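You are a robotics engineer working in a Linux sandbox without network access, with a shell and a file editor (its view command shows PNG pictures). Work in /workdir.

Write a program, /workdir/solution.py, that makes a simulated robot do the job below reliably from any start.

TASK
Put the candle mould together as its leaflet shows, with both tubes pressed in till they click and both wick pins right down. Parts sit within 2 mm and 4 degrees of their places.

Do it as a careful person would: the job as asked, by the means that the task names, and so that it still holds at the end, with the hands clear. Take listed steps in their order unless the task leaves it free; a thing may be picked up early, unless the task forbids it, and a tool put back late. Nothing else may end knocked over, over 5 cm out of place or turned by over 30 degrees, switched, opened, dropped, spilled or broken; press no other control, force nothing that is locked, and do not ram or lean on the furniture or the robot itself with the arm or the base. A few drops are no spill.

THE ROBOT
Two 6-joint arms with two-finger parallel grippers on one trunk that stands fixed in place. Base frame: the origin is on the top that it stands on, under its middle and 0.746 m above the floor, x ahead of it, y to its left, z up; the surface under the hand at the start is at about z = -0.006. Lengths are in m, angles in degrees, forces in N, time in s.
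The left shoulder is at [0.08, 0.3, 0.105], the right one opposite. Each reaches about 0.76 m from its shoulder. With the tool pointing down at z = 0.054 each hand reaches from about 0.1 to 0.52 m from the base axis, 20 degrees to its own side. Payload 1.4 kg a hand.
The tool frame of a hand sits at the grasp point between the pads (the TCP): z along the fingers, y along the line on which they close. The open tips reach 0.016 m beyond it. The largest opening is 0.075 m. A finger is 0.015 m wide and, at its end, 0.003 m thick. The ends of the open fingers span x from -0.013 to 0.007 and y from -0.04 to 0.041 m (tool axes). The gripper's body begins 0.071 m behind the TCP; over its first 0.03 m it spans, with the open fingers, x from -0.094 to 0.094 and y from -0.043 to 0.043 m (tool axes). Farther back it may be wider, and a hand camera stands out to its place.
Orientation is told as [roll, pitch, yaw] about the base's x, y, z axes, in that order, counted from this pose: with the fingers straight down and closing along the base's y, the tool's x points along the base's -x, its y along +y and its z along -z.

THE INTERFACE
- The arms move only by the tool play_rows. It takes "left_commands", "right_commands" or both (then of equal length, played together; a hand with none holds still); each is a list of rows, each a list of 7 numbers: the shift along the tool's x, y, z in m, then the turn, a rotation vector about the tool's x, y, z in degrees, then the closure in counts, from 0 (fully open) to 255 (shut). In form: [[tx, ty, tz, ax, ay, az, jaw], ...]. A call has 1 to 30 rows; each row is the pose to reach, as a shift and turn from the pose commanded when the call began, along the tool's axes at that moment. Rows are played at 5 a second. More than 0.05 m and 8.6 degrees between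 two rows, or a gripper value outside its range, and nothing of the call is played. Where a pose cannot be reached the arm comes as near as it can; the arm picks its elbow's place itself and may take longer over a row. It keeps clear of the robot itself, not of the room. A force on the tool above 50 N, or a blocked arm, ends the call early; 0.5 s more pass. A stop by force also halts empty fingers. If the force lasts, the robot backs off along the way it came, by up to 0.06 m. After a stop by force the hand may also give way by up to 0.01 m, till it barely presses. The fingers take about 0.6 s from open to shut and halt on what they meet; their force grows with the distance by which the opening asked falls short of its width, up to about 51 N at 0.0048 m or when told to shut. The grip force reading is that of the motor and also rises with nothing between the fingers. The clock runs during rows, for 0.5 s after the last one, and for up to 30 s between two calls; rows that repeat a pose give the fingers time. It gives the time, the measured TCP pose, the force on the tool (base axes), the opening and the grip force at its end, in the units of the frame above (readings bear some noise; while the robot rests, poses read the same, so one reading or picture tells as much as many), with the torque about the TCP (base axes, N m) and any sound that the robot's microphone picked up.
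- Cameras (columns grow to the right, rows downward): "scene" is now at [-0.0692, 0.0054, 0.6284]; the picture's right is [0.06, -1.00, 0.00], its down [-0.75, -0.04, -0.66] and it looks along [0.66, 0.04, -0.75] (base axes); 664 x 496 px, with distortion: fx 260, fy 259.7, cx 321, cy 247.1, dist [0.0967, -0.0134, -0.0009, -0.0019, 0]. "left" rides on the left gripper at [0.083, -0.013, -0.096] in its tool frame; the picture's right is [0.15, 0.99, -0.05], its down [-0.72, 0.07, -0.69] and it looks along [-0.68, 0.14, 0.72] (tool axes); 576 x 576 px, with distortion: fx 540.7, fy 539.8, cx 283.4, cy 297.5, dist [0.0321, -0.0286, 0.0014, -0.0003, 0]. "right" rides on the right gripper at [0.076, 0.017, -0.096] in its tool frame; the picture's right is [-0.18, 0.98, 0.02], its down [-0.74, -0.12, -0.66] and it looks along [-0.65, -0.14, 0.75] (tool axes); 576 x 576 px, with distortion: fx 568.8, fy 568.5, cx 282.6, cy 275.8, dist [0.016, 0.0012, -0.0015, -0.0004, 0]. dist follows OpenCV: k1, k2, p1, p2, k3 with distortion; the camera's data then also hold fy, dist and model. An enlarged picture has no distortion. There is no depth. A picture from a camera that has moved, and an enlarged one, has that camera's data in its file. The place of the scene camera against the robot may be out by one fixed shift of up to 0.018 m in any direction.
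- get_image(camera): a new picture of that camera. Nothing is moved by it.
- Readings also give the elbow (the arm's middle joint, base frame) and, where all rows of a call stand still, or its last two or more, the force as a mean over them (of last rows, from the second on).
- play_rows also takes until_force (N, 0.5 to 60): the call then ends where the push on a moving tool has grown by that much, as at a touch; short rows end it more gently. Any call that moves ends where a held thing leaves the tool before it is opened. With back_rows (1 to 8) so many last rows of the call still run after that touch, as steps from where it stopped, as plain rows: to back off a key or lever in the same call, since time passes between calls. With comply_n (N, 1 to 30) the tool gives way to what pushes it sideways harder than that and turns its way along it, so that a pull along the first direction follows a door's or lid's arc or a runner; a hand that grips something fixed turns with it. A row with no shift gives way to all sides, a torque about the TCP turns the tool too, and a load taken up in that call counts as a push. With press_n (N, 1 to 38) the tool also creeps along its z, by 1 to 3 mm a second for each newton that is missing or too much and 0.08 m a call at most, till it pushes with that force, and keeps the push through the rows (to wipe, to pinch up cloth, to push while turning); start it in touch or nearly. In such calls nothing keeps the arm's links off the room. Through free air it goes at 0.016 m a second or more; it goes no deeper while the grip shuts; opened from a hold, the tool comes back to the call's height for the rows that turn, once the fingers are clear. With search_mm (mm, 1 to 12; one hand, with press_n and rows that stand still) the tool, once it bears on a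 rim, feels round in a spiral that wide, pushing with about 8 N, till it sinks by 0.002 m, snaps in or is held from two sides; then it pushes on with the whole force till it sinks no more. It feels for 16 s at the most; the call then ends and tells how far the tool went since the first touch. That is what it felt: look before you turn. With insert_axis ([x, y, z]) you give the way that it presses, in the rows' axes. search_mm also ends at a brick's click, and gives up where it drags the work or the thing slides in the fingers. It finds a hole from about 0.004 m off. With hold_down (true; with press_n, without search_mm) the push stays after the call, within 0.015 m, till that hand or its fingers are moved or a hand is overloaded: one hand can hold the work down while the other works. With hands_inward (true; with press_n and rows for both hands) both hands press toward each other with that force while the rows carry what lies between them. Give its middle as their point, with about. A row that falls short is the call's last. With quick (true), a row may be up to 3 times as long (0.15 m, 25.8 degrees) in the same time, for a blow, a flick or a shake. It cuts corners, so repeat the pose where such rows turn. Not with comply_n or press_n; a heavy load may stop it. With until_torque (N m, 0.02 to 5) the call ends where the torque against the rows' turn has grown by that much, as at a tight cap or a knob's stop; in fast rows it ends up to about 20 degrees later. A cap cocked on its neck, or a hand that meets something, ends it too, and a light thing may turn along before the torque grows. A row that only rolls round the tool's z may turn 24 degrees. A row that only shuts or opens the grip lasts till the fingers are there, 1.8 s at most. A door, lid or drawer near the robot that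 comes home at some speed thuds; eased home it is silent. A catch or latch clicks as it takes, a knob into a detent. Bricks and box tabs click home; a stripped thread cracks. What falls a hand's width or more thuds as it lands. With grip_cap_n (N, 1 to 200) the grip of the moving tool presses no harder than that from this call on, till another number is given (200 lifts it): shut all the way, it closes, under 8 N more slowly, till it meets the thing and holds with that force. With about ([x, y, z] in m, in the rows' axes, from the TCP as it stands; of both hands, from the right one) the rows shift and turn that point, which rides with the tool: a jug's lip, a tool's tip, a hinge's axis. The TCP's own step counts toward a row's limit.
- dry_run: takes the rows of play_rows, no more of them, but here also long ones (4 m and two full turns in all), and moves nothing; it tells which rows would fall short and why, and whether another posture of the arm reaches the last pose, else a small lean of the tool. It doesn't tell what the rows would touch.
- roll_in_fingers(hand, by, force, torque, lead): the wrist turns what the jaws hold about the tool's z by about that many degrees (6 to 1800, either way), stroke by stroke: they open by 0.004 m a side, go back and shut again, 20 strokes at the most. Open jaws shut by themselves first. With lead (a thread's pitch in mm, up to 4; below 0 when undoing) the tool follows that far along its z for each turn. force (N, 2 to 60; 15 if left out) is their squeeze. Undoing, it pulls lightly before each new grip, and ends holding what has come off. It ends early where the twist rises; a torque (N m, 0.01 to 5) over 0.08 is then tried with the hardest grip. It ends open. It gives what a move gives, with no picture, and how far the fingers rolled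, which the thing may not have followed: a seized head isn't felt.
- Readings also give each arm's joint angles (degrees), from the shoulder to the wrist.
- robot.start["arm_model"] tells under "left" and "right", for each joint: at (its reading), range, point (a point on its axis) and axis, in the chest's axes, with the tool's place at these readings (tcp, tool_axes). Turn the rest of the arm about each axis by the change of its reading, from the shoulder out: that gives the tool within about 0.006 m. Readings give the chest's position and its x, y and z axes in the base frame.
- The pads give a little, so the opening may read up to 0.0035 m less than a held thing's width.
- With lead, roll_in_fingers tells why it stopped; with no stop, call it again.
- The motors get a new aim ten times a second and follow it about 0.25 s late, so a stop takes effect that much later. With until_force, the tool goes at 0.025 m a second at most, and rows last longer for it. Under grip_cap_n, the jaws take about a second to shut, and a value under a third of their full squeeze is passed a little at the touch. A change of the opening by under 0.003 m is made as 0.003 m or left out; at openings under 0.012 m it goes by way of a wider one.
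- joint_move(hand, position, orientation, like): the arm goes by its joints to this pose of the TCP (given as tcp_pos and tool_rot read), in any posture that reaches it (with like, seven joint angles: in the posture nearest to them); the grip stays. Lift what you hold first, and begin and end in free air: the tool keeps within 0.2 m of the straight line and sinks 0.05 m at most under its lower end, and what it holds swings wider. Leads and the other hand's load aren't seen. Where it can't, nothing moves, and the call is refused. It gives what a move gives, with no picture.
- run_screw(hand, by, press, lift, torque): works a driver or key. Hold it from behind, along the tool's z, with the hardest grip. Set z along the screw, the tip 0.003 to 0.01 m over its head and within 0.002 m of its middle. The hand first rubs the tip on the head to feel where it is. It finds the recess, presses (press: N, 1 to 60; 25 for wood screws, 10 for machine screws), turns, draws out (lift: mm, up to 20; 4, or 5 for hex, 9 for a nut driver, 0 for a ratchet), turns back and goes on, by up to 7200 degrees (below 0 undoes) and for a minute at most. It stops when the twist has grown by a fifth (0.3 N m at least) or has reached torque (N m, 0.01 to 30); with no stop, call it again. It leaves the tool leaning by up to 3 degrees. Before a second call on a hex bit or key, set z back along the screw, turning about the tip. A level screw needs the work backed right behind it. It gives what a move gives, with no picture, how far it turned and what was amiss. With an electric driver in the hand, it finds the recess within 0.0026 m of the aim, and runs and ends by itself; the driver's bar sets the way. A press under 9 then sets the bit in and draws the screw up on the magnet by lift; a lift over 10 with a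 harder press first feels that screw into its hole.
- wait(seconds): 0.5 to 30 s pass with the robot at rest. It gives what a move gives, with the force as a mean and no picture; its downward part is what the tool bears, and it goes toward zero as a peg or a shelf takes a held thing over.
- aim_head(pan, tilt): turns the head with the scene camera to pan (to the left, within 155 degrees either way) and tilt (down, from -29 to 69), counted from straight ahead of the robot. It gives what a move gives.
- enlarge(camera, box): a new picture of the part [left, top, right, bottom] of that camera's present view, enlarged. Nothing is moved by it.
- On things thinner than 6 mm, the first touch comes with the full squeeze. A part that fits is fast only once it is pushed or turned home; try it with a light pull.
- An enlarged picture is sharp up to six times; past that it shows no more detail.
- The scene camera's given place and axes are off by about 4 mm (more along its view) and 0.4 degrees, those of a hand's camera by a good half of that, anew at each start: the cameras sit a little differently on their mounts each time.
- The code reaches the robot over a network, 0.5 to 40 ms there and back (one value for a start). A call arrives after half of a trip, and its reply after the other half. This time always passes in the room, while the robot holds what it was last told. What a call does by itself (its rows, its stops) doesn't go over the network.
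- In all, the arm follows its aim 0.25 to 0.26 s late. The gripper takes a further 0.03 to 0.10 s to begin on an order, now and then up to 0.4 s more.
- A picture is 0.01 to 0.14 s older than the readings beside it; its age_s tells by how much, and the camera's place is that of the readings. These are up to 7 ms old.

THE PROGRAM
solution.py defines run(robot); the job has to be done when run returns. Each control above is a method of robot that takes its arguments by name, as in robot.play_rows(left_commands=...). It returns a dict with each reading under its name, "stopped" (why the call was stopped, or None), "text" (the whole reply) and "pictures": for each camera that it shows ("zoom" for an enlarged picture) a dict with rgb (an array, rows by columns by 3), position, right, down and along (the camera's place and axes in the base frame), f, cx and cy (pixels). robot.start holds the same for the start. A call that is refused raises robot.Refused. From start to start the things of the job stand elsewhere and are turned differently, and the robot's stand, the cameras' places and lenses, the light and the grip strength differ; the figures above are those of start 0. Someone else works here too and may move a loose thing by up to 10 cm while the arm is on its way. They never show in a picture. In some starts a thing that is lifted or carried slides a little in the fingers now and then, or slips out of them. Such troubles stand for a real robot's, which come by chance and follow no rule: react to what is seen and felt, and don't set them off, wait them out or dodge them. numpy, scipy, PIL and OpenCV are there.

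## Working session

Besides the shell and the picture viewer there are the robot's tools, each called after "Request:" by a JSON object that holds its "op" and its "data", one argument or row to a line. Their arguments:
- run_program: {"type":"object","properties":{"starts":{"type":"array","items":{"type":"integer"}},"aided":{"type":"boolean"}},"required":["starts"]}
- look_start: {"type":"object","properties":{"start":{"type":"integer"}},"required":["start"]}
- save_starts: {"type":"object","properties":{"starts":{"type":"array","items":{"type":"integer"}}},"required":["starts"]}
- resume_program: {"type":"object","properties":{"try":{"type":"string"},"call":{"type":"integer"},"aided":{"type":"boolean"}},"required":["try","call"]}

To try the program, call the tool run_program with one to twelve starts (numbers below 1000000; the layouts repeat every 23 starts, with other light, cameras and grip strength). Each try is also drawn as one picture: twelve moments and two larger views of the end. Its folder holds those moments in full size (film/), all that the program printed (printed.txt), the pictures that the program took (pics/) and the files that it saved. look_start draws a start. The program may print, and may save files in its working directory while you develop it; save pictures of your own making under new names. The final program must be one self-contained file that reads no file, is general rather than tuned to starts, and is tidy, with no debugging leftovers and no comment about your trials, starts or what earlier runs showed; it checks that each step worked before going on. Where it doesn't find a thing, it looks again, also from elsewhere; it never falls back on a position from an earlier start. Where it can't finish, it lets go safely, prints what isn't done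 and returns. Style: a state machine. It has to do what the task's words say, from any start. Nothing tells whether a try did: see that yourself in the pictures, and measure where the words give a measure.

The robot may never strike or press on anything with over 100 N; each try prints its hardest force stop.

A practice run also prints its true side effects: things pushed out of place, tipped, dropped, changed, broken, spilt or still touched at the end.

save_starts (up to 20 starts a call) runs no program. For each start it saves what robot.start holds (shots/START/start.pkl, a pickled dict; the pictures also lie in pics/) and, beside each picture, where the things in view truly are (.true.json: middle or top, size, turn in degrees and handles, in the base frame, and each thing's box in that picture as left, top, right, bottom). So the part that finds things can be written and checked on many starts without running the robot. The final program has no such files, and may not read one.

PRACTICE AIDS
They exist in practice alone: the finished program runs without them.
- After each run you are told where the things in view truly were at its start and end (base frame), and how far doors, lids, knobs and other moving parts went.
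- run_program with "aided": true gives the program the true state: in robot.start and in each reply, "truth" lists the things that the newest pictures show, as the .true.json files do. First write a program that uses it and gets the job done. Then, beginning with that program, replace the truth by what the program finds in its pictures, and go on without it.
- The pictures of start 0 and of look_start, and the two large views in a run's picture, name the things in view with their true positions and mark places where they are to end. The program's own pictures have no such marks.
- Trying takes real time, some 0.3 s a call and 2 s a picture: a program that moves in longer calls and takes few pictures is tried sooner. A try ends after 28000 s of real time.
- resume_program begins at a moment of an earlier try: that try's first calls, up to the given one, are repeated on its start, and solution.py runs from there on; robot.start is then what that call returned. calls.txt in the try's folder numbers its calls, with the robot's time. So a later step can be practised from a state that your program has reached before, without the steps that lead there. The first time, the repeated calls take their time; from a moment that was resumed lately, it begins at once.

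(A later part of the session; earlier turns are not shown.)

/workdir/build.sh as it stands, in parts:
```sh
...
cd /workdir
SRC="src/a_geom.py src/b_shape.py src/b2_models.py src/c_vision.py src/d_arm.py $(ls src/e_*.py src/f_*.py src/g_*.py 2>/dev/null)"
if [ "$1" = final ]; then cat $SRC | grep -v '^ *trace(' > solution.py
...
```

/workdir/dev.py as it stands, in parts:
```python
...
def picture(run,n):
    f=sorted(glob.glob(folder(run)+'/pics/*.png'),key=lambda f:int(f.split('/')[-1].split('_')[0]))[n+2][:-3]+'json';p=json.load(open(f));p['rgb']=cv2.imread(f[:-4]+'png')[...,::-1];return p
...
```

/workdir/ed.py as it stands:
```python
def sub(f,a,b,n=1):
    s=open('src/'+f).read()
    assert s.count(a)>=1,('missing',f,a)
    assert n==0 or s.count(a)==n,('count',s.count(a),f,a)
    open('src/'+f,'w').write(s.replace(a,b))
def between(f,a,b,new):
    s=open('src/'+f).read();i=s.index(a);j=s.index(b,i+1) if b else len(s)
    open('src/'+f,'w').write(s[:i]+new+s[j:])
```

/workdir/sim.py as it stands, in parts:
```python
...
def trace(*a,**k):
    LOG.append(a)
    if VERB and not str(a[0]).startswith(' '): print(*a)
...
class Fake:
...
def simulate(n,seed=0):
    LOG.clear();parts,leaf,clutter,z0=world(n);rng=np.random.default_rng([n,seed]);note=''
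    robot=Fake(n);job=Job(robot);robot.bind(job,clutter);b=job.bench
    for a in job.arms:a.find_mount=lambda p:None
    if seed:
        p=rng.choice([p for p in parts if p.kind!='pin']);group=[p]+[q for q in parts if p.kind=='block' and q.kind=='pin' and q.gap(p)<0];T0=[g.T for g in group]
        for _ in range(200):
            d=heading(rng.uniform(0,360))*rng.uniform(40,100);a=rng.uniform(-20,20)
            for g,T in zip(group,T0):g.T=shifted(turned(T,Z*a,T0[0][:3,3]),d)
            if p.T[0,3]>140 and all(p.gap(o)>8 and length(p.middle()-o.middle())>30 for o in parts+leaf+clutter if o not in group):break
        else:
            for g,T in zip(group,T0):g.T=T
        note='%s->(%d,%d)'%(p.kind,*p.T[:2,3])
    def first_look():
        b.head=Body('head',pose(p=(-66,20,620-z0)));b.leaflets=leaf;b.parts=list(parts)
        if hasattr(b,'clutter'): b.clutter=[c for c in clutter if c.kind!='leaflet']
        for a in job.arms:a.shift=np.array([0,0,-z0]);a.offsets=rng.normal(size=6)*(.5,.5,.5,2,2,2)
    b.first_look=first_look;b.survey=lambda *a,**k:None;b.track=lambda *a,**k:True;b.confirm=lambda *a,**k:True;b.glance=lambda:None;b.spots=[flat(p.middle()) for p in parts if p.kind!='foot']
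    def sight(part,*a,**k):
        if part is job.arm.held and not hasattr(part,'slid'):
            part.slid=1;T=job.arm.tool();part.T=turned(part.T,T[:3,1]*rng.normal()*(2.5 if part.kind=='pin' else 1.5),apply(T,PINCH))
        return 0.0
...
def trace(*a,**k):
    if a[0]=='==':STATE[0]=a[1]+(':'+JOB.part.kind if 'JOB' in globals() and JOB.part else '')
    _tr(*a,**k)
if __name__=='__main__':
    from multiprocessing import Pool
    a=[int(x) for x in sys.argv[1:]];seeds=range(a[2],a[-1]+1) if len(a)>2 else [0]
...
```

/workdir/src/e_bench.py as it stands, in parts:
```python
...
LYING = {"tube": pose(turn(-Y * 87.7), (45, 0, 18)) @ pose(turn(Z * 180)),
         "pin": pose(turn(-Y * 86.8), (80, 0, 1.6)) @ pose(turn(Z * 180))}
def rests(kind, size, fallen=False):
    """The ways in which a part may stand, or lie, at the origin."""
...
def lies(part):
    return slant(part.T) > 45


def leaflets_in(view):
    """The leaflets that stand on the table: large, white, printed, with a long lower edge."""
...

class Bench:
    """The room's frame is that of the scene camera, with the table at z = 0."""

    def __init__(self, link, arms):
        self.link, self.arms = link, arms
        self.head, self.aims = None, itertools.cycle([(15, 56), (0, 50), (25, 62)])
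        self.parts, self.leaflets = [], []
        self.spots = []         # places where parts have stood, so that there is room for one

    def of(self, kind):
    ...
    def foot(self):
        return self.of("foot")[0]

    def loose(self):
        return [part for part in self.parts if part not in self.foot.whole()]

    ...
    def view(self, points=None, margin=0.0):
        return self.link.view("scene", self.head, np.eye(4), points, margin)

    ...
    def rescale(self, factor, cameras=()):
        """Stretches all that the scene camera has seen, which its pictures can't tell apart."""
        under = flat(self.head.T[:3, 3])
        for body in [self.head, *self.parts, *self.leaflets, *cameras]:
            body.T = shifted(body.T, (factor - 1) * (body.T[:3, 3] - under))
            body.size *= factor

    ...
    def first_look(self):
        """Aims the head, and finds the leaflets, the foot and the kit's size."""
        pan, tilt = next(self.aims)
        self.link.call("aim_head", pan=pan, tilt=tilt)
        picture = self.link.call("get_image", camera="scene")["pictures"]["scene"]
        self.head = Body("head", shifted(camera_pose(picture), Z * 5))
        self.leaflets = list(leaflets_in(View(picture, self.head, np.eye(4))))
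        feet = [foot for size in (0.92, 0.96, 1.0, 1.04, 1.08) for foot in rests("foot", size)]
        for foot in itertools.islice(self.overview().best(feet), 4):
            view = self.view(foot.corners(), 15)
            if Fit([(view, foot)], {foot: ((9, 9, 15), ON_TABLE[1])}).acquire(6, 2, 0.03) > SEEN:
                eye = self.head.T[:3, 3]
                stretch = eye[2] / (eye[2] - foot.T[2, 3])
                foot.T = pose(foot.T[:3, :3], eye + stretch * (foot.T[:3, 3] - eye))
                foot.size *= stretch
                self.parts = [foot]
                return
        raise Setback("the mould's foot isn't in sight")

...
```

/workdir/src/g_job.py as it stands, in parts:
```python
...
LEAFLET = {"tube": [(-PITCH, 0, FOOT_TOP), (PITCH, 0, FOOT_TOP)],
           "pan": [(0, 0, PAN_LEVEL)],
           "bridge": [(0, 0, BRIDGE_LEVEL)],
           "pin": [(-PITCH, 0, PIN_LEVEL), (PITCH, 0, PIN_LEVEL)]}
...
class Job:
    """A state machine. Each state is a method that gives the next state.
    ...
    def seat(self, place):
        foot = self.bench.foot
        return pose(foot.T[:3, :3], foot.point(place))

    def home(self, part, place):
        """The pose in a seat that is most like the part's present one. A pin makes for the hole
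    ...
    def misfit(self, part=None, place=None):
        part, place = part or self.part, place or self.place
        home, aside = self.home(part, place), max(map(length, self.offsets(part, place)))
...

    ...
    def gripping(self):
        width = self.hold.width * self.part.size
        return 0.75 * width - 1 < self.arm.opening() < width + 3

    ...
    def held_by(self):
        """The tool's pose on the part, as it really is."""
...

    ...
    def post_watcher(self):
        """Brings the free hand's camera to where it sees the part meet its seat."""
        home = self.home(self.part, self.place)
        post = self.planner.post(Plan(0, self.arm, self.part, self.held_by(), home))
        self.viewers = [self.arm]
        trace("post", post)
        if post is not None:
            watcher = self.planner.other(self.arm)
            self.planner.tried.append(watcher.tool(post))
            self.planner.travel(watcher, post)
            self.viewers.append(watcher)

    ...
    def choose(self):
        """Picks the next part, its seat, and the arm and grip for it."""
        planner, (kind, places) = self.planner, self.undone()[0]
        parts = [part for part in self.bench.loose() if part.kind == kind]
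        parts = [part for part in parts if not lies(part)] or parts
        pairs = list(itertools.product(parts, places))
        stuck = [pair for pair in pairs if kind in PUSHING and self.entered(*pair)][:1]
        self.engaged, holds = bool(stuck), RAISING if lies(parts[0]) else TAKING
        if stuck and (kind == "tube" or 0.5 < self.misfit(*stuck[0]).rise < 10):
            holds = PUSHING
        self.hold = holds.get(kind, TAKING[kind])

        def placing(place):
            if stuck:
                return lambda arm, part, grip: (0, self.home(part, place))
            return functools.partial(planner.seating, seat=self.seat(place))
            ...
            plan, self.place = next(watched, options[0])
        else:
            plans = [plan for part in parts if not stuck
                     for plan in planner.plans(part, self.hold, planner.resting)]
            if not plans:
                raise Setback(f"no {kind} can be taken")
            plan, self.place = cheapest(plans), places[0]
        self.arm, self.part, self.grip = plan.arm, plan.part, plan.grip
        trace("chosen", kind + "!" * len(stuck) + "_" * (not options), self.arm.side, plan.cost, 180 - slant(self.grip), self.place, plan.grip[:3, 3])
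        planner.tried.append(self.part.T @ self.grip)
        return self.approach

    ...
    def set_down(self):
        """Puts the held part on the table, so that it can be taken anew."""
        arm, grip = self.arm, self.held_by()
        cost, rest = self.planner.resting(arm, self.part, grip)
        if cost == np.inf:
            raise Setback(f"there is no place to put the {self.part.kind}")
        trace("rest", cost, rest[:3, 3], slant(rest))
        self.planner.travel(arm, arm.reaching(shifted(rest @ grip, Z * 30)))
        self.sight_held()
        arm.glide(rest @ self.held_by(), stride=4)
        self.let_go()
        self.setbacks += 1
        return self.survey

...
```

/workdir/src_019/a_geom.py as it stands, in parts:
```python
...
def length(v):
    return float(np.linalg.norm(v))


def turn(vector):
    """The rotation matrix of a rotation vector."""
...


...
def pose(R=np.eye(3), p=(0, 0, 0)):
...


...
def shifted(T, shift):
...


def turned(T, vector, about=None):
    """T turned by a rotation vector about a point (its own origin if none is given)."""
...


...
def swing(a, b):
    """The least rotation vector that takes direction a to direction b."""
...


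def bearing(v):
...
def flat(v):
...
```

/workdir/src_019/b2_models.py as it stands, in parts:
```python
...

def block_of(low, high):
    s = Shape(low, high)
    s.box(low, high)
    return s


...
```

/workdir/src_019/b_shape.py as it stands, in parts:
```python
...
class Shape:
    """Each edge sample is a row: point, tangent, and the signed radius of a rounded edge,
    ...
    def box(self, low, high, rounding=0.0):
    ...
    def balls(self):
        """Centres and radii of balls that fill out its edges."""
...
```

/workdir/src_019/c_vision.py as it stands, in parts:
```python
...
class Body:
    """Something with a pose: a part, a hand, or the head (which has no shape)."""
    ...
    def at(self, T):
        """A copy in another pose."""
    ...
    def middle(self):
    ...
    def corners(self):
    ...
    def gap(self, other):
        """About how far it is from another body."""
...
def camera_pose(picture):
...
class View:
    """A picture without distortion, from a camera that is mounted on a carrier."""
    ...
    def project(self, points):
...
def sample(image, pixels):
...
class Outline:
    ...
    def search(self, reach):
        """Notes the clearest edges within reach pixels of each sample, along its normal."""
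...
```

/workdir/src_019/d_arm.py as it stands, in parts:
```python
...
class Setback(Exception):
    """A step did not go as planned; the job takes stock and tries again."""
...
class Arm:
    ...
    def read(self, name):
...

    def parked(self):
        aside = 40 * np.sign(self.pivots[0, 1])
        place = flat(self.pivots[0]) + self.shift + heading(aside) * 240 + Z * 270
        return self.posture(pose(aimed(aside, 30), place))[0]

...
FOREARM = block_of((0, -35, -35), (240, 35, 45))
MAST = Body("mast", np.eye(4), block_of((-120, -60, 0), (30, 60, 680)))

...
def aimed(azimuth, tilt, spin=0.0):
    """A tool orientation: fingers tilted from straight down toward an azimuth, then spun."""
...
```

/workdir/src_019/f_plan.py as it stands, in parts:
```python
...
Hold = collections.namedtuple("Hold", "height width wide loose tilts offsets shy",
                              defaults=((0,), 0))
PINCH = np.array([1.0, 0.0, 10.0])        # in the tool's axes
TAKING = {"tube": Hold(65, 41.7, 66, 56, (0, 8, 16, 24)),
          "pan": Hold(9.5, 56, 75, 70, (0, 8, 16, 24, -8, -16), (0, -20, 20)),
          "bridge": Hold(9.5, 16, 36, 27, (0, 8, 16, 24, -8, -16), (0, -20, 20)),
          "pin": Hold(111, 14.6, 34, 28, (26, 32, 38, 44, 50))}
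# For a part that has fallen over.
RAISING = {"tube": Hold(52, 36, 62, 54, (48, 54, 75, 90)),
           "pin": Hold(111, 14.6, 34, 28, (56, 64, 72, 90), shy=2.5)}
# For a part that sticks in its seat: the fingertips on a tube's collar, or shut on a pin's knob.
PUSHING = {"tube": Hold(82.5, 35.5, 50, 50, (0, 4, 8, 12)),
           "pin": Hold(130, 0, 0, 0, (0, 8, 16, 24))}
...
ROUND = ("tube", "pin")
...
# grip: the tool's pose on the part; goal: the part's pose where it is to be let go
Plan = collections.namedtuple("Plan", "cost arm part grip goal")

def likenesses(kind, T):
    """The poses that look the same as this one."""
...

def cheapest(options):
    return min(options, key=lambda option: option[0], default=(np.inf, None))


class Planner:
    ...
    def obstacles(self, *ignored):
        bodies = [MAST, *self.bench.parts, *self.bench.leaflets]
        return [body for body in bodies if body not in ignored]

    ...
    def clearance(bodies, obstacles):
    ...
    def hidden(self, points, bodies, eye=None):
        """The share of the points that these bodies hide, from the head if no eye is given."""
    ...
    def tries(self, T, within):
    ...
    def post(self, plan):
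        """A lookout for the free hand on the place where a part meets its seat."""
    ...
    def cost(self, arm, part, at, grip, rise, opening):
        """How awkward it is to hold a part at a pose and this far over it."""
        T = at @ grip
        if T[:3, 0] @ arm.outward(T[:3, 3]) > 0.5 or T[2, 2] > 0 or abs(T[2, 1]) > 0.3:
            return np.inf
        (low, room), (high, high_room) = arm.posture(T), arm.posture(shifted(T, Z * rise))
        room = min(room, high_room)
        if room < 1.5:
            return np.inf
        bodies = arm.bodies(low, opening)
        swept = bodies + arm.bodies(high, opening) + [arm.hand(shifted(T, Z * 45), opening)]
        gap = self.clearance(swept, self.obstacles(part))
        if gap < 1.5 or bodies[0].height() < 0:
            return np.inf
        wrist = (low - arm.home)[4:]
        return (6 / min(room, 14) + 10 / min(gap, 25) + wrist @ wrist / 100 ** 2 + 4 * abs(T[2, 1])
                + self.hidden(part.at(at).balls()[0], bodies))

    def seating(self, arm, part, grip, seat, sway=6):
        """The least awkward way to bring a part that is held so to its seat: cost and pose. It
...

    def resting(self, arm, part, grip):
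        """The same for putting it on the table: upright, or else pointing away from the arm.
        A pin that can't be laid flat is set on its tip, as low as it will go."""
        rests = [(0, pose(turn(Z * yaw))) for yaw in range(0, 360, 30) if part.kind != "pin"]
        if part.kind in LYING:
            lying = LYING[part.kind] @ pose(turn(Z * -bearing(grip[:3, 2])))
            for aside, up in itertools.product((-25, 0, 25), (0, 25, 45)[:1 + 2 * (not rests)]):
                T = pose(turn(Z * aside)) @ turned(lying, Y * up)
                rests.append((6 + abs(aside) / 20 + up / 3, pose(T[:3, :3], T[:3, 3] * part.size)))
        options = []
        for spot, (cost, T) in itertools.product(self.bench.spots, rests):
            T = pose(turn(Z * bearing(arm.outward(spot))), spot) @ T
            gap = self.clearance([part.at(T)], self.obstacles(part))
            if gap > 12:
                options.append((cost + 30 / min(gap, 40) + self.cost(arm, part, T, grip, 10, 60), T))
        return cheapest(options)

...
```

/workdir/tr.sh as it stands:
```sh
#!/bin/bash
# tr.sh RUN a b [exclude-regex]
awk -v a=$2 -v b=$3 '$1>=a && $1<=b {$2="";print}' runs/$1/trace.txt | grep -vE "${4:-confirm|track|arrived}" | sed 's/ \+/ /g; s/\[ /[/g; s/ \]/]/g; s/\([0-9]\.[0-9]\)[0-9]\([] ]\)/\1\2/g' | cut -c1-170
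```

```bash
cd /workdir && ./tr.sh 020_start11 166 200 "confirm|arrived|glance"; ./tr.sh 020_start0 150 200 "confirm|arrived|glance|travel" | head -50
```

```text
167 least 0.59
167 == choose
167 chosen tube_ left 5.6 48.0 [-34.0 0 14.0] [-6.7 0. 62.9]
167 == approach
168 travel left 3 -0.0 [131.1 23.6] [-17.8 13.1 115.6 69.2 57.7 56.7]
169 == grasp
170 sight 0.7 0 [6.5 1.1] <075>
172 sight 0.7 0 [0.6 1.3] <076>
174 sight 0.7 0 [1.0 1.7] <077>
174 off [-1.8 0.9 2.0] [-0.1 1.5 0.3]
174 nudge [-0.9 0.1 -2.5 -1.5 0.1 -0.3] [-0.6 1.4 0. 0. -1.0 -1.4] [-0.0 0.5 0.3 -0.3 0.4 -0.1]
176 sight 0.7 0 [1.5 0.1] <078>
176 off [-1.2 -0.6 -2.0] [0.0 0.2 -0.0]
176 nudge [1.0 2.0 0.8 -0.2 0.0 0.0] [-0.6 0. 0. 0. -0.3 -0.3] [-0.3 0.6 -0.0 0.1 -0.4 -0.4]
178 sight 0.7 0 [0.1 0.0] <079>
178 off [-0.4 -0.4 -1.5] [-0.1 0.2 -0.0]
179 gripped 41.8 38.4 50.7
179 SETBACK the tube isn't between the fingers
179 == recover
183 == survey
183 travel left 3 -0.0 [21.0 130.7] [-39.5 -15.6 85.0 78.3 91.4 0.3]
192 least 0.59
192 == choose
192 chosen tube_ left 6.6 48.0 [-34.0 0 14.0] [-6.7 0. 62.9]
192 == approach
193 travel left 3 -0.0 [130.3 23.5] [-18.0 12.8 116.2 68.7 57.5 57.0]
194 == grasp
195 sight 0.7 0 [6.6 1.0] <087>
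197 sight 0.7 0 [0.4 0.5] <088>
199 sight 0.7 0 [0.4 1.2] <089>
199 off [-1.1 0.6 2.0] [-0.1 0.7 0.5]
199 nudge [-0.7 -0.3 -2.1 -0.8 -0.0 -0.5] [0. 0.7 0. -0.2 -0.2 -0.8] [0.1 0.2 0.6 -0.7 0.3 0.]
152 == inspect
152 expect 0.7 0.2 0.05
154 register left 0.7 273 [1.1 -0.4 0.0 0.4 0.3 0.3]
155 register right 0.6 340 [2.0 1.2 1.2 0.6 -0.1 -0.3]
155 track tube 0.7 [0.6 0.7 0.7] [148 138 199] <071>
155 misfit tube [-0.0 0.1] -0.0 [0.0 0.1 -0.] F [-1.8 0.8 -0.4]
155 RESULT tube 0.1 -0.0 0.16
155 == survey
165 least 0.61
165 == choose
165 chosen tube_ left 6.1 48.0 [-34.0 0 14.0] [-6.7 0. 56.2]
165 == approach
168 == grasp
169 sight 0.7 0 [6.2 1.5] <079>
171 sight 0.6 0 [0.9 0.3] <080>
173 sight 0.6 0 [0.5 0.7] <081>
173 off [-0.8 -0.5 0.6] [-0.4 -0.4 -0.4]
174 gripped 36.7 33.8 51.0
174 == lift
176 sight 0.5 0 [0.6 2.7] <082>
176 sight 0.3 -14 [10.9 12.0] <083>
176 sight 0.4 14 [8.8 14.3] <084>
176 sight 0.2 -28 [18.0 24.5] <085>
176 sight 0.2 28 [22.6 27.9] <086>
177 == carry
177 == set_down
177 rest 2.5 [317.0 214.7 0.] 0.00
180 sight 0.6 0 [0.5 1.6] <087>
185 == survey
194 == choose
194 chosen tube left 2.2 8.0 [-34.0 0 14.0] [-0.4 0. 71.1]
194 == approach
196 == grasp
197 sight 0.8 0 [1.6 0.4] <095>
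199 sight 0.8 0 [0.6 0.2] <096>
```

```bash
cd /workdir && for n in 0 1 3 6 7 11; do echo "== $n"; grep -h "SETBACK" runs/017_start$n/trace.txt | head -3 | cut -c1-100; done; grep -hE "gripped|off " runs/017_start1/trace.txt | head -6; grep -h -A3 "== lift" runs/017_start1/trace.txt | grep sight | cut -c1-100; grep -n "TAKING\|HOLDS\|\"tube\": Hold\|\"tube\": (" src_017/*.py | head -5; ls runs/020_start1/pics | sed -n 38,44p; python3 dev.py 020_start1 028p 040p 068p
```

```text
== 0
== 1
== 3
== 6
 311  803 SETBACK the pin doesn't sit right
== 7
  46  145 SETBACK the left hand doesn't see the tube
== 11
  52  146    off [0.05 0.48 0.61] [-0.24  0.04  0.04]
  53  148    gripped 42.20 44.14 57.9
 107  249    off [ 0.13 -0.02  1.49] [-0.23 -0.1   0.81]
 108  250    gripped 42.20 44.14 57.6
 174  370    off [ 0.85 -0.23  1.13] [ 0.28  0.15 -0.11]
 175  372    gripped 58.50 59.27 58.3
  55  152 sight 0.74 140 [-0.01 -0.1   0.1   0.21 -0.04 -0.  ] <021>
 110  253 sight 0.67 139 [-0.02 -0.04  0.47  0.04 -0.07 -0.  ] <037>
 177  378 sight 0.81 449 [ 0.31 -0.49  0.11  0.05  0.01 -0.03] <054>
 228  520 sight 0.88 152 [ 0.06 -0.38 -8.83 -0.46 -0.1  -0.09] <069>
 284  669 sight 0.84 145 [ 1.48 -0.68  0.06 -0.29 -0.71 -0.62] <086>
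 372  856 sight 0.89 143 [-1.24  0.57 -0.18 -0.17  0.47  0.18] <105>
src_017/f_plan.py:11:TAKING = {"tube": Hold(65, 41.7, 66, 56, (0, 8, 16)),
src_017/f_plan.py:16:PUSHING = {"tube": Hold(82.5, 35.5, 50, 50, (0, 4, 8, 12)),
src_017/f_plan.py:160:        rise, opening = MOUTH[part.kind] * part.size + 14, TAKING[part.kind].loose
src_017/g_job.py:199:        self.hold = (PUSHING if stuck and self.misfit(*stuck[0]).rise < 10 else TAKING)[kind]
029_left.png
035_right.json
035_right.png
038_right.json
038_right.png
041_right.json
041_right.pnggrep: runs/017_start0/trace.txt: No such file or directory
```

View /workdir/v/a.jpg

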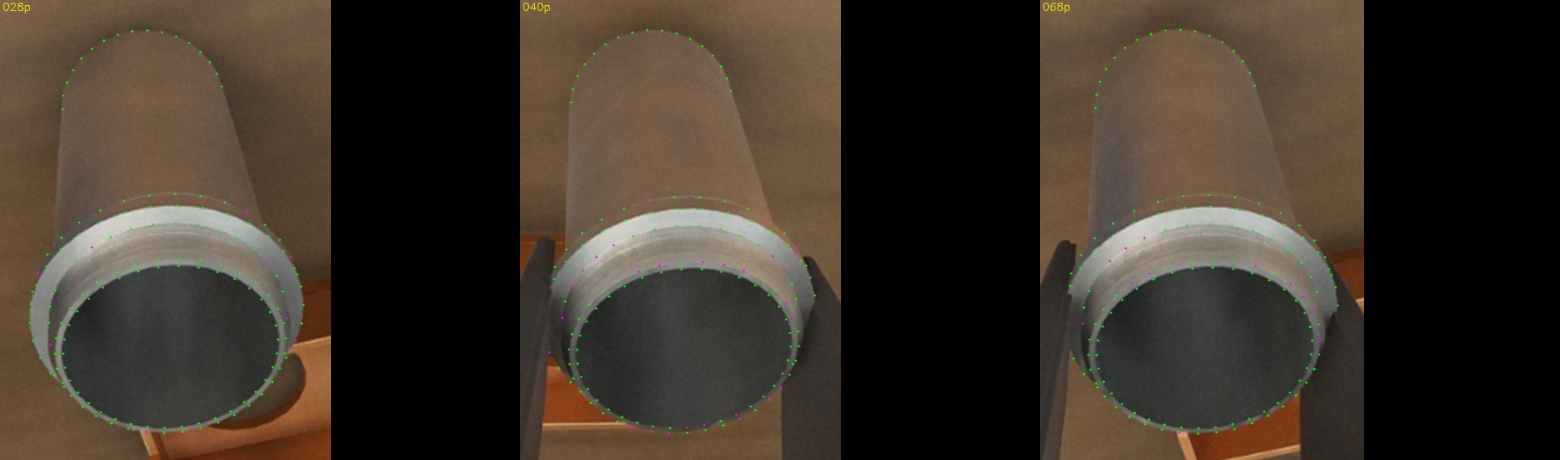

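```bash
cd /workdir
cat > fall.py <<'E'
# python3 fall.py KIND FIRST LAST [seed0 seed1]: one fallen part, the rest before it is built
import sys
ARGS=sys.argv[1:]
src=open('sim.py').read().split("if __name__=='__main__':\n    from multi")[0]
src=src.replace("    if seed:\n","    if 0:\n").replace("    def sight(part","""    fl=first_look
    def first_look2():
        nonlocal note
        fl();order=[(k,p) for k,ps in LEAFLET.items() for p in ps];i=[k for k,p in order].index(KIND)+(KIND in ROUND)
        if KIND in ROUND and rng.random()<.5:order[i-1],order[i]=order[i],order[i-1]
        for k,pl in order[:i]:
            p=[p for p in b.loose() if p.kind==k][0];p.T=job.seat(pl);job.seated[pl]=p;b.foot.riders.append(p)
        p=[p for p in b.loose() if p.kind==KIND][0];c=flat(p.middle())
        while 1:
            T=rests(KIND,p.size,True)[rng.integers(len(rests(KIND,p.size,True)))].T
            p.T=shifted(T,c+flat(rng.normal(size=3))*SPREAD+(flat(b.foot.middle())-c)*rng.uniform(0,.5))
            if p.middle()[0]>110 and length(flat(p.middle())-(80,300,0))>90 and all(p.gap(o)>0 and length(p.middle()-o.middle())>30 for o in parts+leaf+clutter if o is not p):break
        note='(%d,%d) %d'%(*p.middle()[:2],bearing(p.T[:3,2]))
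        und=job.undone;job.undone=lambda:[u for u in und() if u[0]==KIND]
    b.first_look=first_look2
    def sight(part""")
KIND=ARGS[0];SPREAD=55
exec(src)
if __name__=='__main__':
    from multiprocessing import Pool
    a=[int(x) for x in ARGS[1:]];seeds=range(a[2],a[-1]+1) if len(a)>2 else [0]
    jobs=[(n,s) for s in seeds for n in range(a[0],a[1]+1)]
    if len(jobs)==1:simulate(*jobs[0])
    else:
        with Pool(2) as p:p.starmap(simulate,jobs,1)
E
head -20 dev.py; export OMP_NUM_THREADS=1; timeout 550 python3 fall.py pin 0 22 | cut -c1-200
```

```text
# offline helpers: load(run, tag) -> views, bodies, others ; python3 dev.py RUN tag [tag...] draws v/a.jpg
import glob,json,sys,pickle,time,os
for f in['a_geom','b_shape','b2_models','c_vision','d_arm']+[os.path.basename(g)[:-3] for g in sorted(glob.glob('src/[efg]_*.py'))]+['dev_draw']: exec(compile(open(f'src/{f}.py').read(),f'src/{f}.py','exec'))
np.set_printoptions(precision=2,suppress=True,linewidth=200,legacy='1.25')
def trace(*a,**k): print(*a)
def folder(run): return sorted(glob.glob(f'runs/*{run}'))[-1]
def picture(run,n):
    f=sorted(glob.glob(folder(run)+'/pics/*.png'),key=lambda f:int(f.split('/')[-1].split('_')[0]))[n+2][:-3]+'json';p=json.load(open(f));p['rgb']=cv2.imread(f[:-4]+'png')[...,::-1];return p
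def unpack(k,T,size,key):
    return Body(k,T,SHAPES.get(k) or(cached_hand(*key) if key else {'wrist':WRIST,'forearm':FOREARM}.get(k) or leaflet_shape(400)),size)
def states(run):
    f=open(folder(run)+'/states.pkl','rb');S={}
    try:
        while 1: s=pickle.load(f);S[s[0]]=s[1:]
    except EOFError: return S
def load(run,tag):
    V,B,O=states(run)[tag];B=[unpack(*b) for b in B]
    return [View(picture(run,n),unpack(*T),m) for n,T,m in V],B,B+[unpack(*b) for b in O]
if __name__=='__main__':
    ims=[]
1 0 (375,54) 102 FAIL 0s 36  [in can be taken] [] [] []
0 0 (412,9) -45 ok 5s 311 {'leaflet': (15, 'grasp:pin')}
2 0 (347,-5) 0 FAIL 5s 206  piR c8.4 t90 [e is no place to put the p] [] [] []
3 0 (331,-50) 57 FAIL 1s 36  [in can be taken] [] [] []
4 0 (463,-123) 48 FAIL 2s 212  piR c13.6 t90 [e is no place to put the p] [] [] []
6 0 (338,72) 95 FAIL 0s 36  [in can be taken] [] [] []
5 0 (408,-70) -87 ok 5s 318 {'escape wheel': (-13, 'lift:pin'), 'minute wheel': (1, 'grasp:pin'), 'peg board': (-9, 'grasp:pin')}
7 0 (314,-40) -20 ok 5s 308 
8 0 (344,-86) -48 ok 4s 287 {'peg board': (7, 'lift:pin')}
10 0 (318,22) 156 FAIL 1s 36  [in can be taken] [] [] []
9 0 (438,14) -129 ok 4s 322 {'minute wheel': (-12, 'grasp:pin'), 'peg board': (11, 'grasp:pin')}
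12 0 (373,43) -90 FAIL 0s 36  [in can be taken] [] [] []
13 0 (368,14) 53 FAIL 1s 36  [in can be taken] [] [] []
11 0 (374,-130) -69 ok 5s 313 {'escape wheel': (-7, 'grasp:pin'), 'minute wheel': (3, 'grasp:pin'), 'peg board': (-8, 'grasp:pin')}
15 0 (388,117) 156 FAIL 0s 36  [in can be taken] [] [] []
14 0 (345,-40) 77 ok 4s 330 
17 0 (436,-34) 63 FAIL 1s 36  [in can be taken] [] [] []
16 0 (383,43) 86 ok 4s 325 
19 0 (503,108) -51 FAIL 0s 36  [in can be taken] [] [] []
20 0 (447,167) 144 FAIL 0s 36  [in can be taken] [] [] []
21 0 (439,100) 122 FAIL 0s 36  [in can be taken] [] [] []
18 0 (490,-66) -135 ok 5s 332 {'peg board': (5, 'grasp:pin'), 'escape wheel': (8, 'grasp:pin'), 'minute wheel': (5, 'lift:pin'), 'leaflet': (7, 'lift:pin')}
22 0 (473,-20) -156 ok 4s 335 {'leaflet': (14, 'lift:pin')}
```

```bash
cd /workdir && python3 - <<'E'
from ed import *
between('f_plan.py','# For a part that has fallen over.','# For a part that sticks','''# For a part that has fallen over: to raise it, or else to shift it to where it can be raised.
RAISING = {"tube": Hold(52, 41.7, 62, 54, (48, 54)),
           "pin": Hold(111, 14.6, 32, 28, (56, 64, 72), shy=2.5)}
SHIFTING = {"tube": Hold(35, 41.7, 56, 54, (90, -90, 72, -72, 108, -108), (0, -20, 20)),
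            "pin": Hold(80, 3.6, 20, 20, (90, -90, 72, -72, 108, -108), (0, -25), shy=2.5)}
''')
sub('f_plan.py','''"cost arm part grip goal")''','''"cost arm part hold grip goal")''')
sub('f_plan.py','''def cheapest(options):''','''def grips(part, hold):
    """The tool's poses on a part that a hold allows, with how far each is from the best one."""
    for offset, tilt in itertools.product(hold.offsets, hold.tilts):
        pinch = Z * hold.height * part.size + offset * (Z if part.kind in ROUND else X)
        yield (abs(abs(tilt) - hold.tilts[0]) / 25 + abs(offset) / 15,
               pose(aimed(0, tilt), pinch) @ pose(p=-PINCH - Z * hold.shy))


def cheapest(options):''')
sub('f_plan.py','''        bodies = [MAST, *self.bench.parts, *self.bench.leaflets]
''','''        bench = self.bench
        bodies = [MAST, *(arm.pedestal() for arm in bench.arms), *bench.parts, *bench.leaflets]
''')
s=open('src/f_plan.py').read()
s=s[:s.index('    def resting(self')]+'''    def rests(self, part):
        """Free places on the table from which a part can be taken well: costs and poses."""
        options = []
        for spot, yaw in itertools.product(self.bench.spots, range(0, 360, 30)):
            T = pose(turn(Z * yaw), spot)
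            if part.kind != "pin":
                options.append((0, T))
            if part.kind in LYING:
                T, hold = T @ rests(part.kind, part.size, True)[0].T, RAISING[part.kind]
                _, grip = next(grips(part, hold))
                cost = min(self.cost(arm, part, T, grip, 10, hold.wide) for arm in self.bench.arms)
                options.append((4 + cost, T))
        gaps = [self.clearance([part.at(T)], self.obstacles(part)) for _, T in options]
        return [(cost + 30 / min(gap, 40), T) for (cost, T), gap in zip(options, gaps)
                if cost < np.inf and gap > 12]

    def resting(self, arm, part, grip, places):
        """The least awkward of these places for a part that is held so. A pin that can't be laid
        flat is set on its tip, as low as it will go."""
        best = (np.inf, None)
        for raised, (cost, T) in itertools.product((0, 0.3, 0.5), places):
            cost += 30 * raised
            if cost < best[0] and (part.kind == "pin" or not raised):
                spin = -bearing(grip[:3, 2]) * lies(part.at(T))
                T = turned(T @ pose(turn(Z * spin)), swing(T[:3, 2], Z) * raised)
                best = cheapest([best, (cost + self.cost(arm, part, T, grip, 10, 56), T)])
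        return best

    def plans(self, part, hold, placing):
        """For each arm, the best way to take a part and to place it as that function would.
        Ways that are like one that has been tried cost more."""
        for arm in self.bench.arms:
            best = Plan(np.inf, arm, part, hold, None, None)
            for penalty, grip in grips(part, hold):
                cost, grip = cheapest(
                    (penalty + self.cost(arm, part, part.T, spun @ grip, 10, hold.wide)
                     + self.tries(part.T @ spun @ grip, 25) ** 2, spun @ grip)
                    for spun in likenesses(part.kind, np.eye(4)))
                if cost < best.cost:
                    extra, goal = placing(arm, part, grip)
                    best = cheapest([best, Plan(cost + extra, arm, part, hold, grip, goal)])
            if best.cost < np.inf:
                yield best
'''
s=s.replace("    def rests(self, part):","    def free_places(self, part):")
open('src/f_plan.py','w').write(s)
sub('d_arm.py','''    def parked(self):''','''    def pedestal(self):
        return Body("pedestal", pose(p=flat(self.pivots[0] + self.shift)), PEDESTAL)

    def parked(self):''')
sub('d_arm.py','''MAST = Body(''','''PEDESTAL = block_of((-45, -45, -40), (45, 45, 170), 40)
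MAST = Body(''')
sub('b2_models.py','''def block_of(low, high):
    s = Shape(low, high)
    s.box(low, high)''','''def block_of(low, high, rounding=0.0):
    s = Shape(low, high)
    s.box(low, high, rounding)''')
sub('g_job.py',"Plan(0, self.arm, self.part, self.held_by(), home)","Plan(0, self.arm, self.part, self.hold, self.held_by(), home)")
between('g_job.py','''        self.engaged, holds = bool(stuck)''','''        trace("chosen"''','''        hold = (RAISING if lies(parts[0]) else TAKING)[kind]
        if stuck and (kind == "tube" or 0.5 < self.misfit(*stuck[0]).rise < 10):
            hold = PUSHING[kind]

        def placing(place):
            if stuck:
                return lambda arm, part, grip: (0, self.home(part, place))
            return functools.partial(planner.seating, seat=self.seat(place))

        options = sorted(((plan, place) for part, place in stuck or pairs
                          for plan in planner.plans(part, hold, placing(place))),
                         key=lambda option: option[0].cost)
        if options:
            watched = (option for option in options if planner.post(option[0]) is not None)
            plan, self.place = next(watched, options[0])
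        else:
            plans = [plan for part in parts if not stuck for plan in planner.removals(part)]
            if not plans:
                raise Setback(f"no {kind} can be taken")
            plan, self.place = cheapest(plans), places[0]
        _, self.arm, self.part, self.hold, self.grip, _ = plan
        self.engaged = bool(stuck)
''')
sub('g_job.py','''        arm, grip = self.arm, self.held_by()
        cost, rest = self.planner.resting(arm, self.part, grip)
''','''        arm, grip = self.arm, self.held_by()
        cost, rest = self.planner.resting(arm, self.part, grip, self.planner.free_places(self.part))
''')
sub('g_job.py',"0.75 * width - 1 <","0.75 * width - 2.4 <")
open('src/f_plan.py','a').write('''
    def removals(self, part):
        """Plans to bring a part to a better place on the table."""
        placing = functools.partial(self.resting, places=self.free_places(part))
        for holds in (RAISING, SHIFTING) if lies(part) else (TAKING,):
            yield from self.plans(part, holds[part.kind], placing)
''')
E
cat > t_ped.py <<'E'
exec(open('sim.py').read().split("STATE=['']")[0])
job=Job(Fake(1));arm=job.arms[0]
import re
t=open('runs/020_start1/texts.txt').read()
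for blk in t.split('\n#'):
    if 'out of reach' in blk:
        q=np.array(eval(re.search(r'left_joint angles: (.*)',blk)[1]))[arm.JOINTS]
        B=arm.bodies(q,62);c,r=B[0].balls();d=np.hypot(*(c-arm.pivots[0])[:,:2].T)-r;i=d.argmin()
        print(q,[round(b.gap(arm.pedestal())) for b in B],d[i].round(),c[i], re.search(r'short by \S+',blk)[0])
E
python3 t_ped.py | head -5; export OMP_NUM_THREADS=1; timeout 550 python3 fall.py pin 0 22 | cut -c1-200
```

```text
[-67.9   2.8 140.1  70.3  68.5  26.4] [5, 67, 127] 67.0 [108.43 346.61  76.94] short by 0.004
[-67.9   2.4 140.   70.9  68.7  26.4] [5, 67, 127] 66.0 [107.73 346.09  78.95] short by 0.005
[-67.9   2.4 139.8  71.3  68.8  26.6] [4, 67, 128] 66.0 [107.74 346.13  80.3 ] short by 0.005
[-67.8   3.2 140.   70.4  68.5  26.5] [5, 68, 128] 67.0 [108.64 346.55  77.05] short by 0.005
[-67.6   0.4 138.2  75.5  69.   27.4] [5, 66, 130] 65.0 [107.91 344.58  95.37] short by 0.005
1 0 (375,54) 102 ok 7s 471  pi_L c10.8 t90 [rest 86] piL c4.2 t56
0 0 (412,9) -45 ok 10s 508  pi_R c10.8 t108 [rest 86] piL c4.0 t56 [left arm has no clear way]
2 0 (347,-5) 0 ok 9s 449  pi_L c8.3 t90 [rest 86] piL c4.1 t56 [left arm has no clear way]
3 0 (331,-50) 57 ok 10s 488 {'minute wheel': (-24, 'grasp:pin'), 'peg board': (-10, 'grasp:pin'), 'great wheel': (5, 'grasp:pin'), 'escape wheel': (13, 'grasp:pin')} pi_R c12.0 t90 [rest 86] piR c3.9 
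4 0 (463,-123) 48 ok 9s 488  pi_R c9.9 t90 [rest 86] piL c4.3 t56
5 0 (408,-70) -87 ok 7s 318 {'escape wheel': (-13, 'lift:pin'), 'minute wheel': (1, 'grasp:pin'), 'peg board': (-9, 'grasp:pin')}
7 0 (314,-40) -20 ok 5s 302 
6 0 (338,72) 95 ok 9s 476  pi_L c10.2 t90 [rest 86] piL c4.7 t56
8 0 (344,-86) -48 ok 5s 287 {'peg board': (7, 'lift:pin')}
9 0 (438,14) -129 ok 4s 322 {'minute wheel': (-12, 'grasp:pin'), 'peg board': (11, 'grasp:pin')}
10 0 (318,22) 156 ok 9s 499  pi_L c10.7 t90 [rest 86] piL c4.8 t56
11 0 (374,-130) -69 ok 10s 473 {'minute wheel': (14, 'grasp:pin'), 'peg board': (3, 'lift:pin')} pi_L c9.8 t108 [rest 86] piR c4.3 t56
12 0 (373,43) -90 ok 9s 495  pi_R c11.6 t72 [rest 86] piL c5.1 t56
14 0 (345,-40) 77 ok 5s 330 
13 0 (368,14) 53 ok 14s 453  pi_R c9.0 t90 [rest 86] piL c4.8 t64
15 0 (388,117) 156 FAIL 6s 36  [in can be taken] [] [] []
16 0 (383,43) 86 ok 5s 325 
17 0 (436,-34) 63 ok 10s 460 {'leaflet': (7, 'grasp:pin')} pi_L c11.5 t90 [rest 86] piL c4.2 t56
18 0 (490,-66) -135 ok 10s 493 {'leaflet': (7, 'lift:pin')} pi_L c10.5 t90 [rest 86] piL c4.0 t56 [left arm has no clear way]
20 0 (447,167) 144 ok 8s 508  pi_L c10.3 t72 [rest 86] piL c4.3 t56
19 0 (503,108) -51 ok 10s 485 {'minute wheel': (-24, 'lift:pin'), 'peg board': (-11, 'grasp:pin'), 'escape wheel': (13, 'lift:pin')} pi_L c9.6 t108 [rest 86] piR c4.0 t56
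21 0 (439,100) 122 FAIL 5s 36  [in can be taken] [] [] []
22 0 (473,-20) -156 ok 4s 335 {'leaflet': (14, 'lift:pin')}
```

```bash
cd /workdir && sed -i 's/PEDESTAL = .*/PEDESTAL = block_of((-55, -55, -50), (55, 55, 170), 50)/' src/d_arm.py && cat > t_clut.py <<'E'
exec(open('dev.py').read().split('if __name__')[0])
ims=[]
def firstview(run):
    p=picture(run,1);head=Body('head',shifted(camera_pose(p),Z*5));return View(p,head,np.eye(4))
if __name__=='__main__':
  for d in sorted(glob.glob('runs/019*')):
    v=firstview(d[5:])
    g=np.stack(np.meshgrid(np.arange(640,0,-3.),np.arange(540,-560,-3.),0.,indexing='ij'),-1)[:,:,0]
    ims.append(sample(v.rgb,v.project(g))[...,::-1])
  cv2.imwrite('v/a.jpg',np.vstack([np.hstack(ims[i:i+4]) for i in (0,4,8)]))
E
python3 t_clut.py
```

```text
(no output)
```

View /workdir/v/a.jpg

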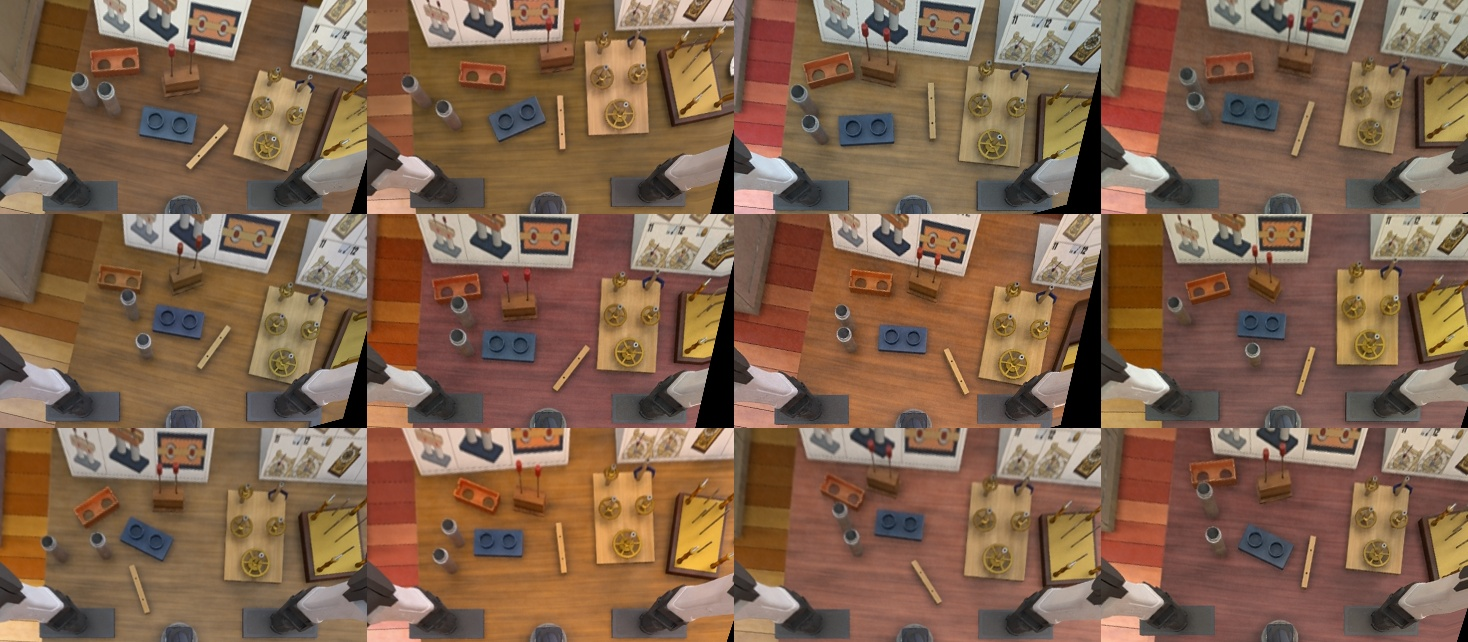

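```bash
cd /workdir && python3 - <<'E'
from ed import *
sub('e_bench.py','''class Bench:
''','''def boards_in(view):
    """Large patches that are paler than the table: boards with other work on them."""
    low, cell = np.array([110, -420, 20]), 4
    grid = low + cell * np.moveaxis(np.indices((110, 130, 1))[..., 0], 0, 2)
    tone = sample(view.tone, view.project(grid))
    pale = (tone[..., 1] > np.percentile(tone[..., 1], 30) + 0.13) & (np.ptp(tone, axis=2) > 0.2)
    patches = cv2.morphologyEx(cv2.medianBlur(pale.astype(np.uint8), 15), cv2.MORPH_CLOSE,
                               np.ones((9, 9)))
    for contour in cv2.findContours(patches.T.copy(), cv2.RETR_EXTERNAL, cv2.CHAIN_APPROX_SIMPLE)[0]:
        middle, sides, angle = cv2.minAreaRect(contour)
        half = np.append(sides, 0) * cell / 2
        if half[:2].min() > 50:
            T = pose(turn(Z * angle), flat(low) + cell * np.append(middle, 0))
            yield Body("board", T, block_of(-half, half + Z * 65))


class Bench:
''')
E
cat > t_clut2.py <<'E'
exec(open('t_clut.py').read().split("if __name__=='__main__':\n  for")[0])
for d in sorted(glob.glob('runs/019*'))+sorted(glob.glob('runs/018*'))+sorted(glob.glob('runs/020*')):
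    v=firstview(d[5:])
    g=np.stack(np.meshgrid(np.arange(600,40,-3.),np.arange(200,-500,-3.),20.,indexing='ij'),-1)[:,:,0]
    im=sample(v.rgb,v.project(g))[...,::-1].copy()
    for b in boards_in(v):
        c=b.corners()[[0,2,6,4]];cv2.polylines(im,[np.int32([(200-c[:,1])/3,(600-c[:,0])/3]).T],True,(0,255,0))
    ims.append(im)
cv2.imwrite('v/a.jpg',np.vstack([np.hstack(ims[i:i+6]) for i in (0,6,12,18)]))
E
python3 t_clut2.py
```

```text
(no output)
```

View /workdir/v/a.jpg

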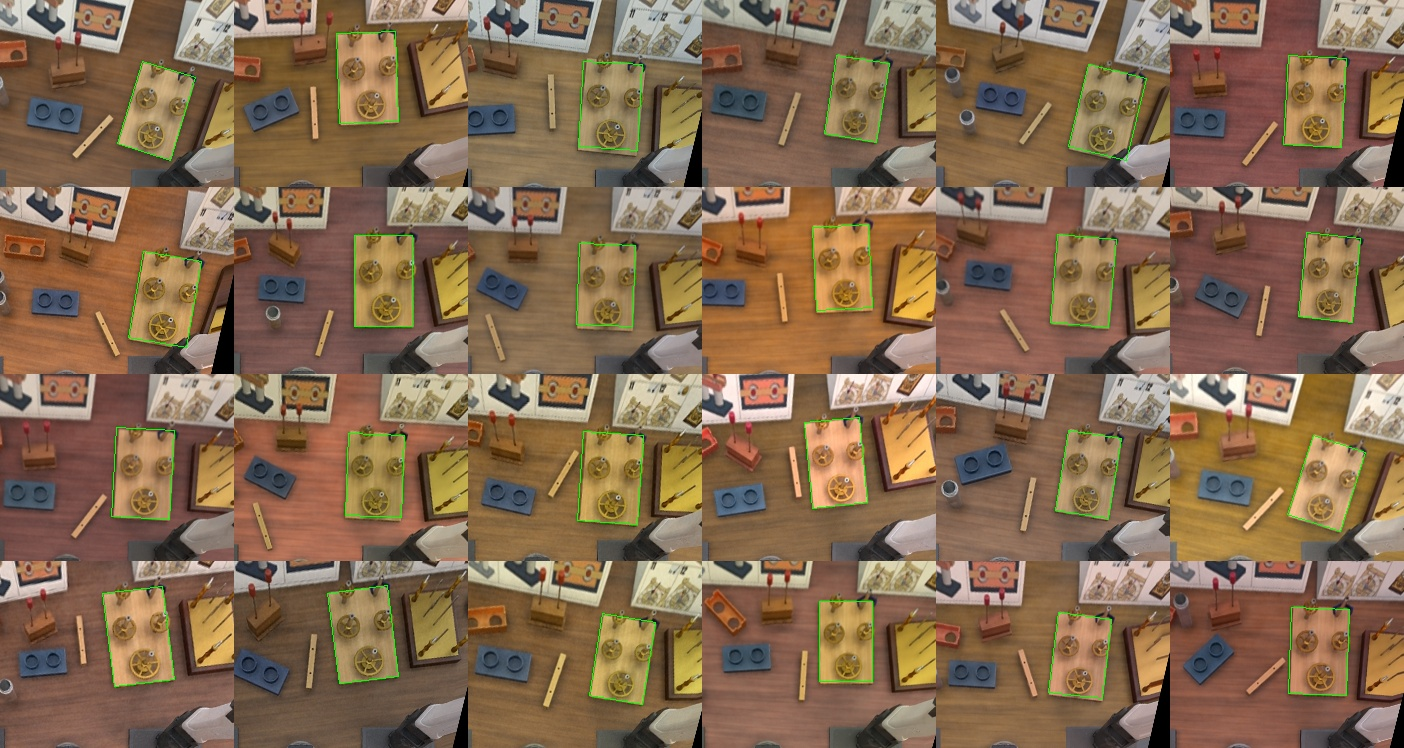

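```bash
cd /workdir && python3 - <<'E'
from ed import *
sub('e_bench.py',"self.parts, self.leaflets = [], []","self.parts, self.leaflets, self.boards = [], [], []")
sub('e_bench.py',"*self.leaflets, *cameras]","*self.leaflets, *self.boards, *cameras]")
sub('e_bench.py','''        self.leaflets = list(leaflets_in(View(picture, self.head, np.eye(4))))
''','''        view = View(picture, self.head, np.eye(4))
        self.leaflets, self.boards = list(leaflets_in(view)), list(boards_in(view))
''')
sub('e_bench.py',"and finds the leaflets, the foot and the kit's size","and finds leaflets, boards, the foot and the kit's size")
sub('f_plan.py','''        wrist = (low - arm.home)[4:]
        return (6 / min(room, 14) + 10 / min(gap, 25) + wrist @ wrist / 100 ** 2 + 4 * abs(T[2, 1])
                + self.hidden(part.at(at).balls()[0], bodies))
''','''        wrist = (low - arm.home)[4:]
        over_boards = max(15 - self.clearance(bodies, self.bench.boards), 0)
        return (6 / min(room, 14) + 10 / min(gap, 25) + wrist @ wrist / 100 ** 2 + 4 * abs(T[2, 1])
                + (over_boards / 12) ** 2 + self.hidden(part.at(at).balls()[0], bodies))
''')
sub('f_plan.py','''        gaps = [self.clearance([part.at(T)], self.obstacles(part)) for _, T in options]
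''','''        obstacles = self.obstacles(part) + self.bench.boards
        gaps = [self.clearance([part.at(T)], obstacles) for _, T in options]
''')
s=open('sim.py').read()
s=s.replace("        if hasattr(b,'clutter'): b.clutter=[c for c in clutter if c.kind!='leaflet']\n","        b.boards=[Body('board',c.T,block_of(c.shape.low,flat(c.shape.high)+Z*65)) for c in clutter if c.kind=='peg board']\n")
open('sim.py','w').write(s)
E
export OMP_NUM_THREADS=1; timeout 550 python3 fall.py pin 0 22 0 2 > v/fp.txt; grep -c " ok " v/fp.txt; grep -E "FAIL|\(-[0-9]+, '|\[[^r]|\[r[^e]" v/fp.txt | cut -c1-200
```

```text
57
0 0 (412,9) -45 ok 9s 508  pi_R c10.8 t108 [rest 86] piL c4.0 t56 [left arm has no clear way]
2 0 (347,-5) 0 ok 8s 449  pi_L c8.3 t90 [rest 86] piL c4.1 t56 [left arm has no clear way]
9 0 (438,14) -129 ok 4s 322 {'minute wheel': (-12, 'grasp:pin'), 'peg board': (11, 'grasp:pin')}
11 0 (374,-130) -69 FAIL 13s 282 {'peg board': (5, 'lift:pin')} pi_R c10.5 t90 [rest 86] piR c5.3 t56 [right arm has no clear way] piR c6.3 t56 [] piR c9.3 t56 []
15 0 (388,117) 156 FAIL 4s 36  [in can be taken] [] [] []
21 0 (439,100) 122 FAIL 5s 36  [in can be taken] [] [] []
0 1 (461,84) -99 FAIL 5s 36  [in can be taken] [] [] []
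1 1 (333,53) -74 ok 5s 326 {'minute wheel': (-3, 'grasp:pin')}
4 1 (491,-16) -96 FAIL 5s 36  [in can be taken] [] [] []
8 1 (314,32) -99 FAIL 4s 36  [in can be taken] [] [] []
13 1 (217,-29) 63 FAIL 5s 36  [in can be taken] [] [] []
11 1 (407,-138) -57 FAIL 13s 278 {'peg board': (8, 'lift:pin')} pi_R c11.7 t90 [rest 86] piR c5.4 t56 [right arm has no clear way] piR c6.4 t56 [] piR c9.4 t56 []
14 1 (444,37) -27 ok 9s 470  pi_L c10.4 t108 [rest 86] piL c3.8 t56 [left arm has no clear way]
16 1 (359,-4) -18 ok 8s 480  pi_L c10.5 t90 [rest 86] piL c3.8 t56 [left arm has no clear way]
21 1 (304,-51) 39 ok 9s 482  pi_L c9.0 t90 [rest 86] piL c3.7 t56 [left arm has no clear way]
0 2 (364,24) -74 ok 5s 325 {'minute wheel': (-4, 'lift:pin')}
1 2 (418,55) -48 FAIL 5s 36  [in can be taken] [] [] []
9 2 (476,70) -108 ok 8s 464 {'leaflet': (11, 'lift:pin')} pi_L c10.4 t90 [rest 86] piL c4.0 t56 [left arm has no clear way]
14 2 (383,-2) -117 FAIL 5s 36  [in can be taken] [] [] []
16 2 (380,27) -96 FAIL 5s 36  [in can be taken] [] [] []
19 2 (465,-88) -162 ok 5s 330 {'minute wheel': (-15, 'grasp:pin'), 'peg board': (5, 'grasp:pin')}
20 2 (436,20) -29 FAIL 6s 36  [in can be taken] [] [] []
21 2 (262,-34) 39 ok 10s 473  pi_L c9.8 t90 [rest 86] piL c3.7 t56 [left arm has no clear way]
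```

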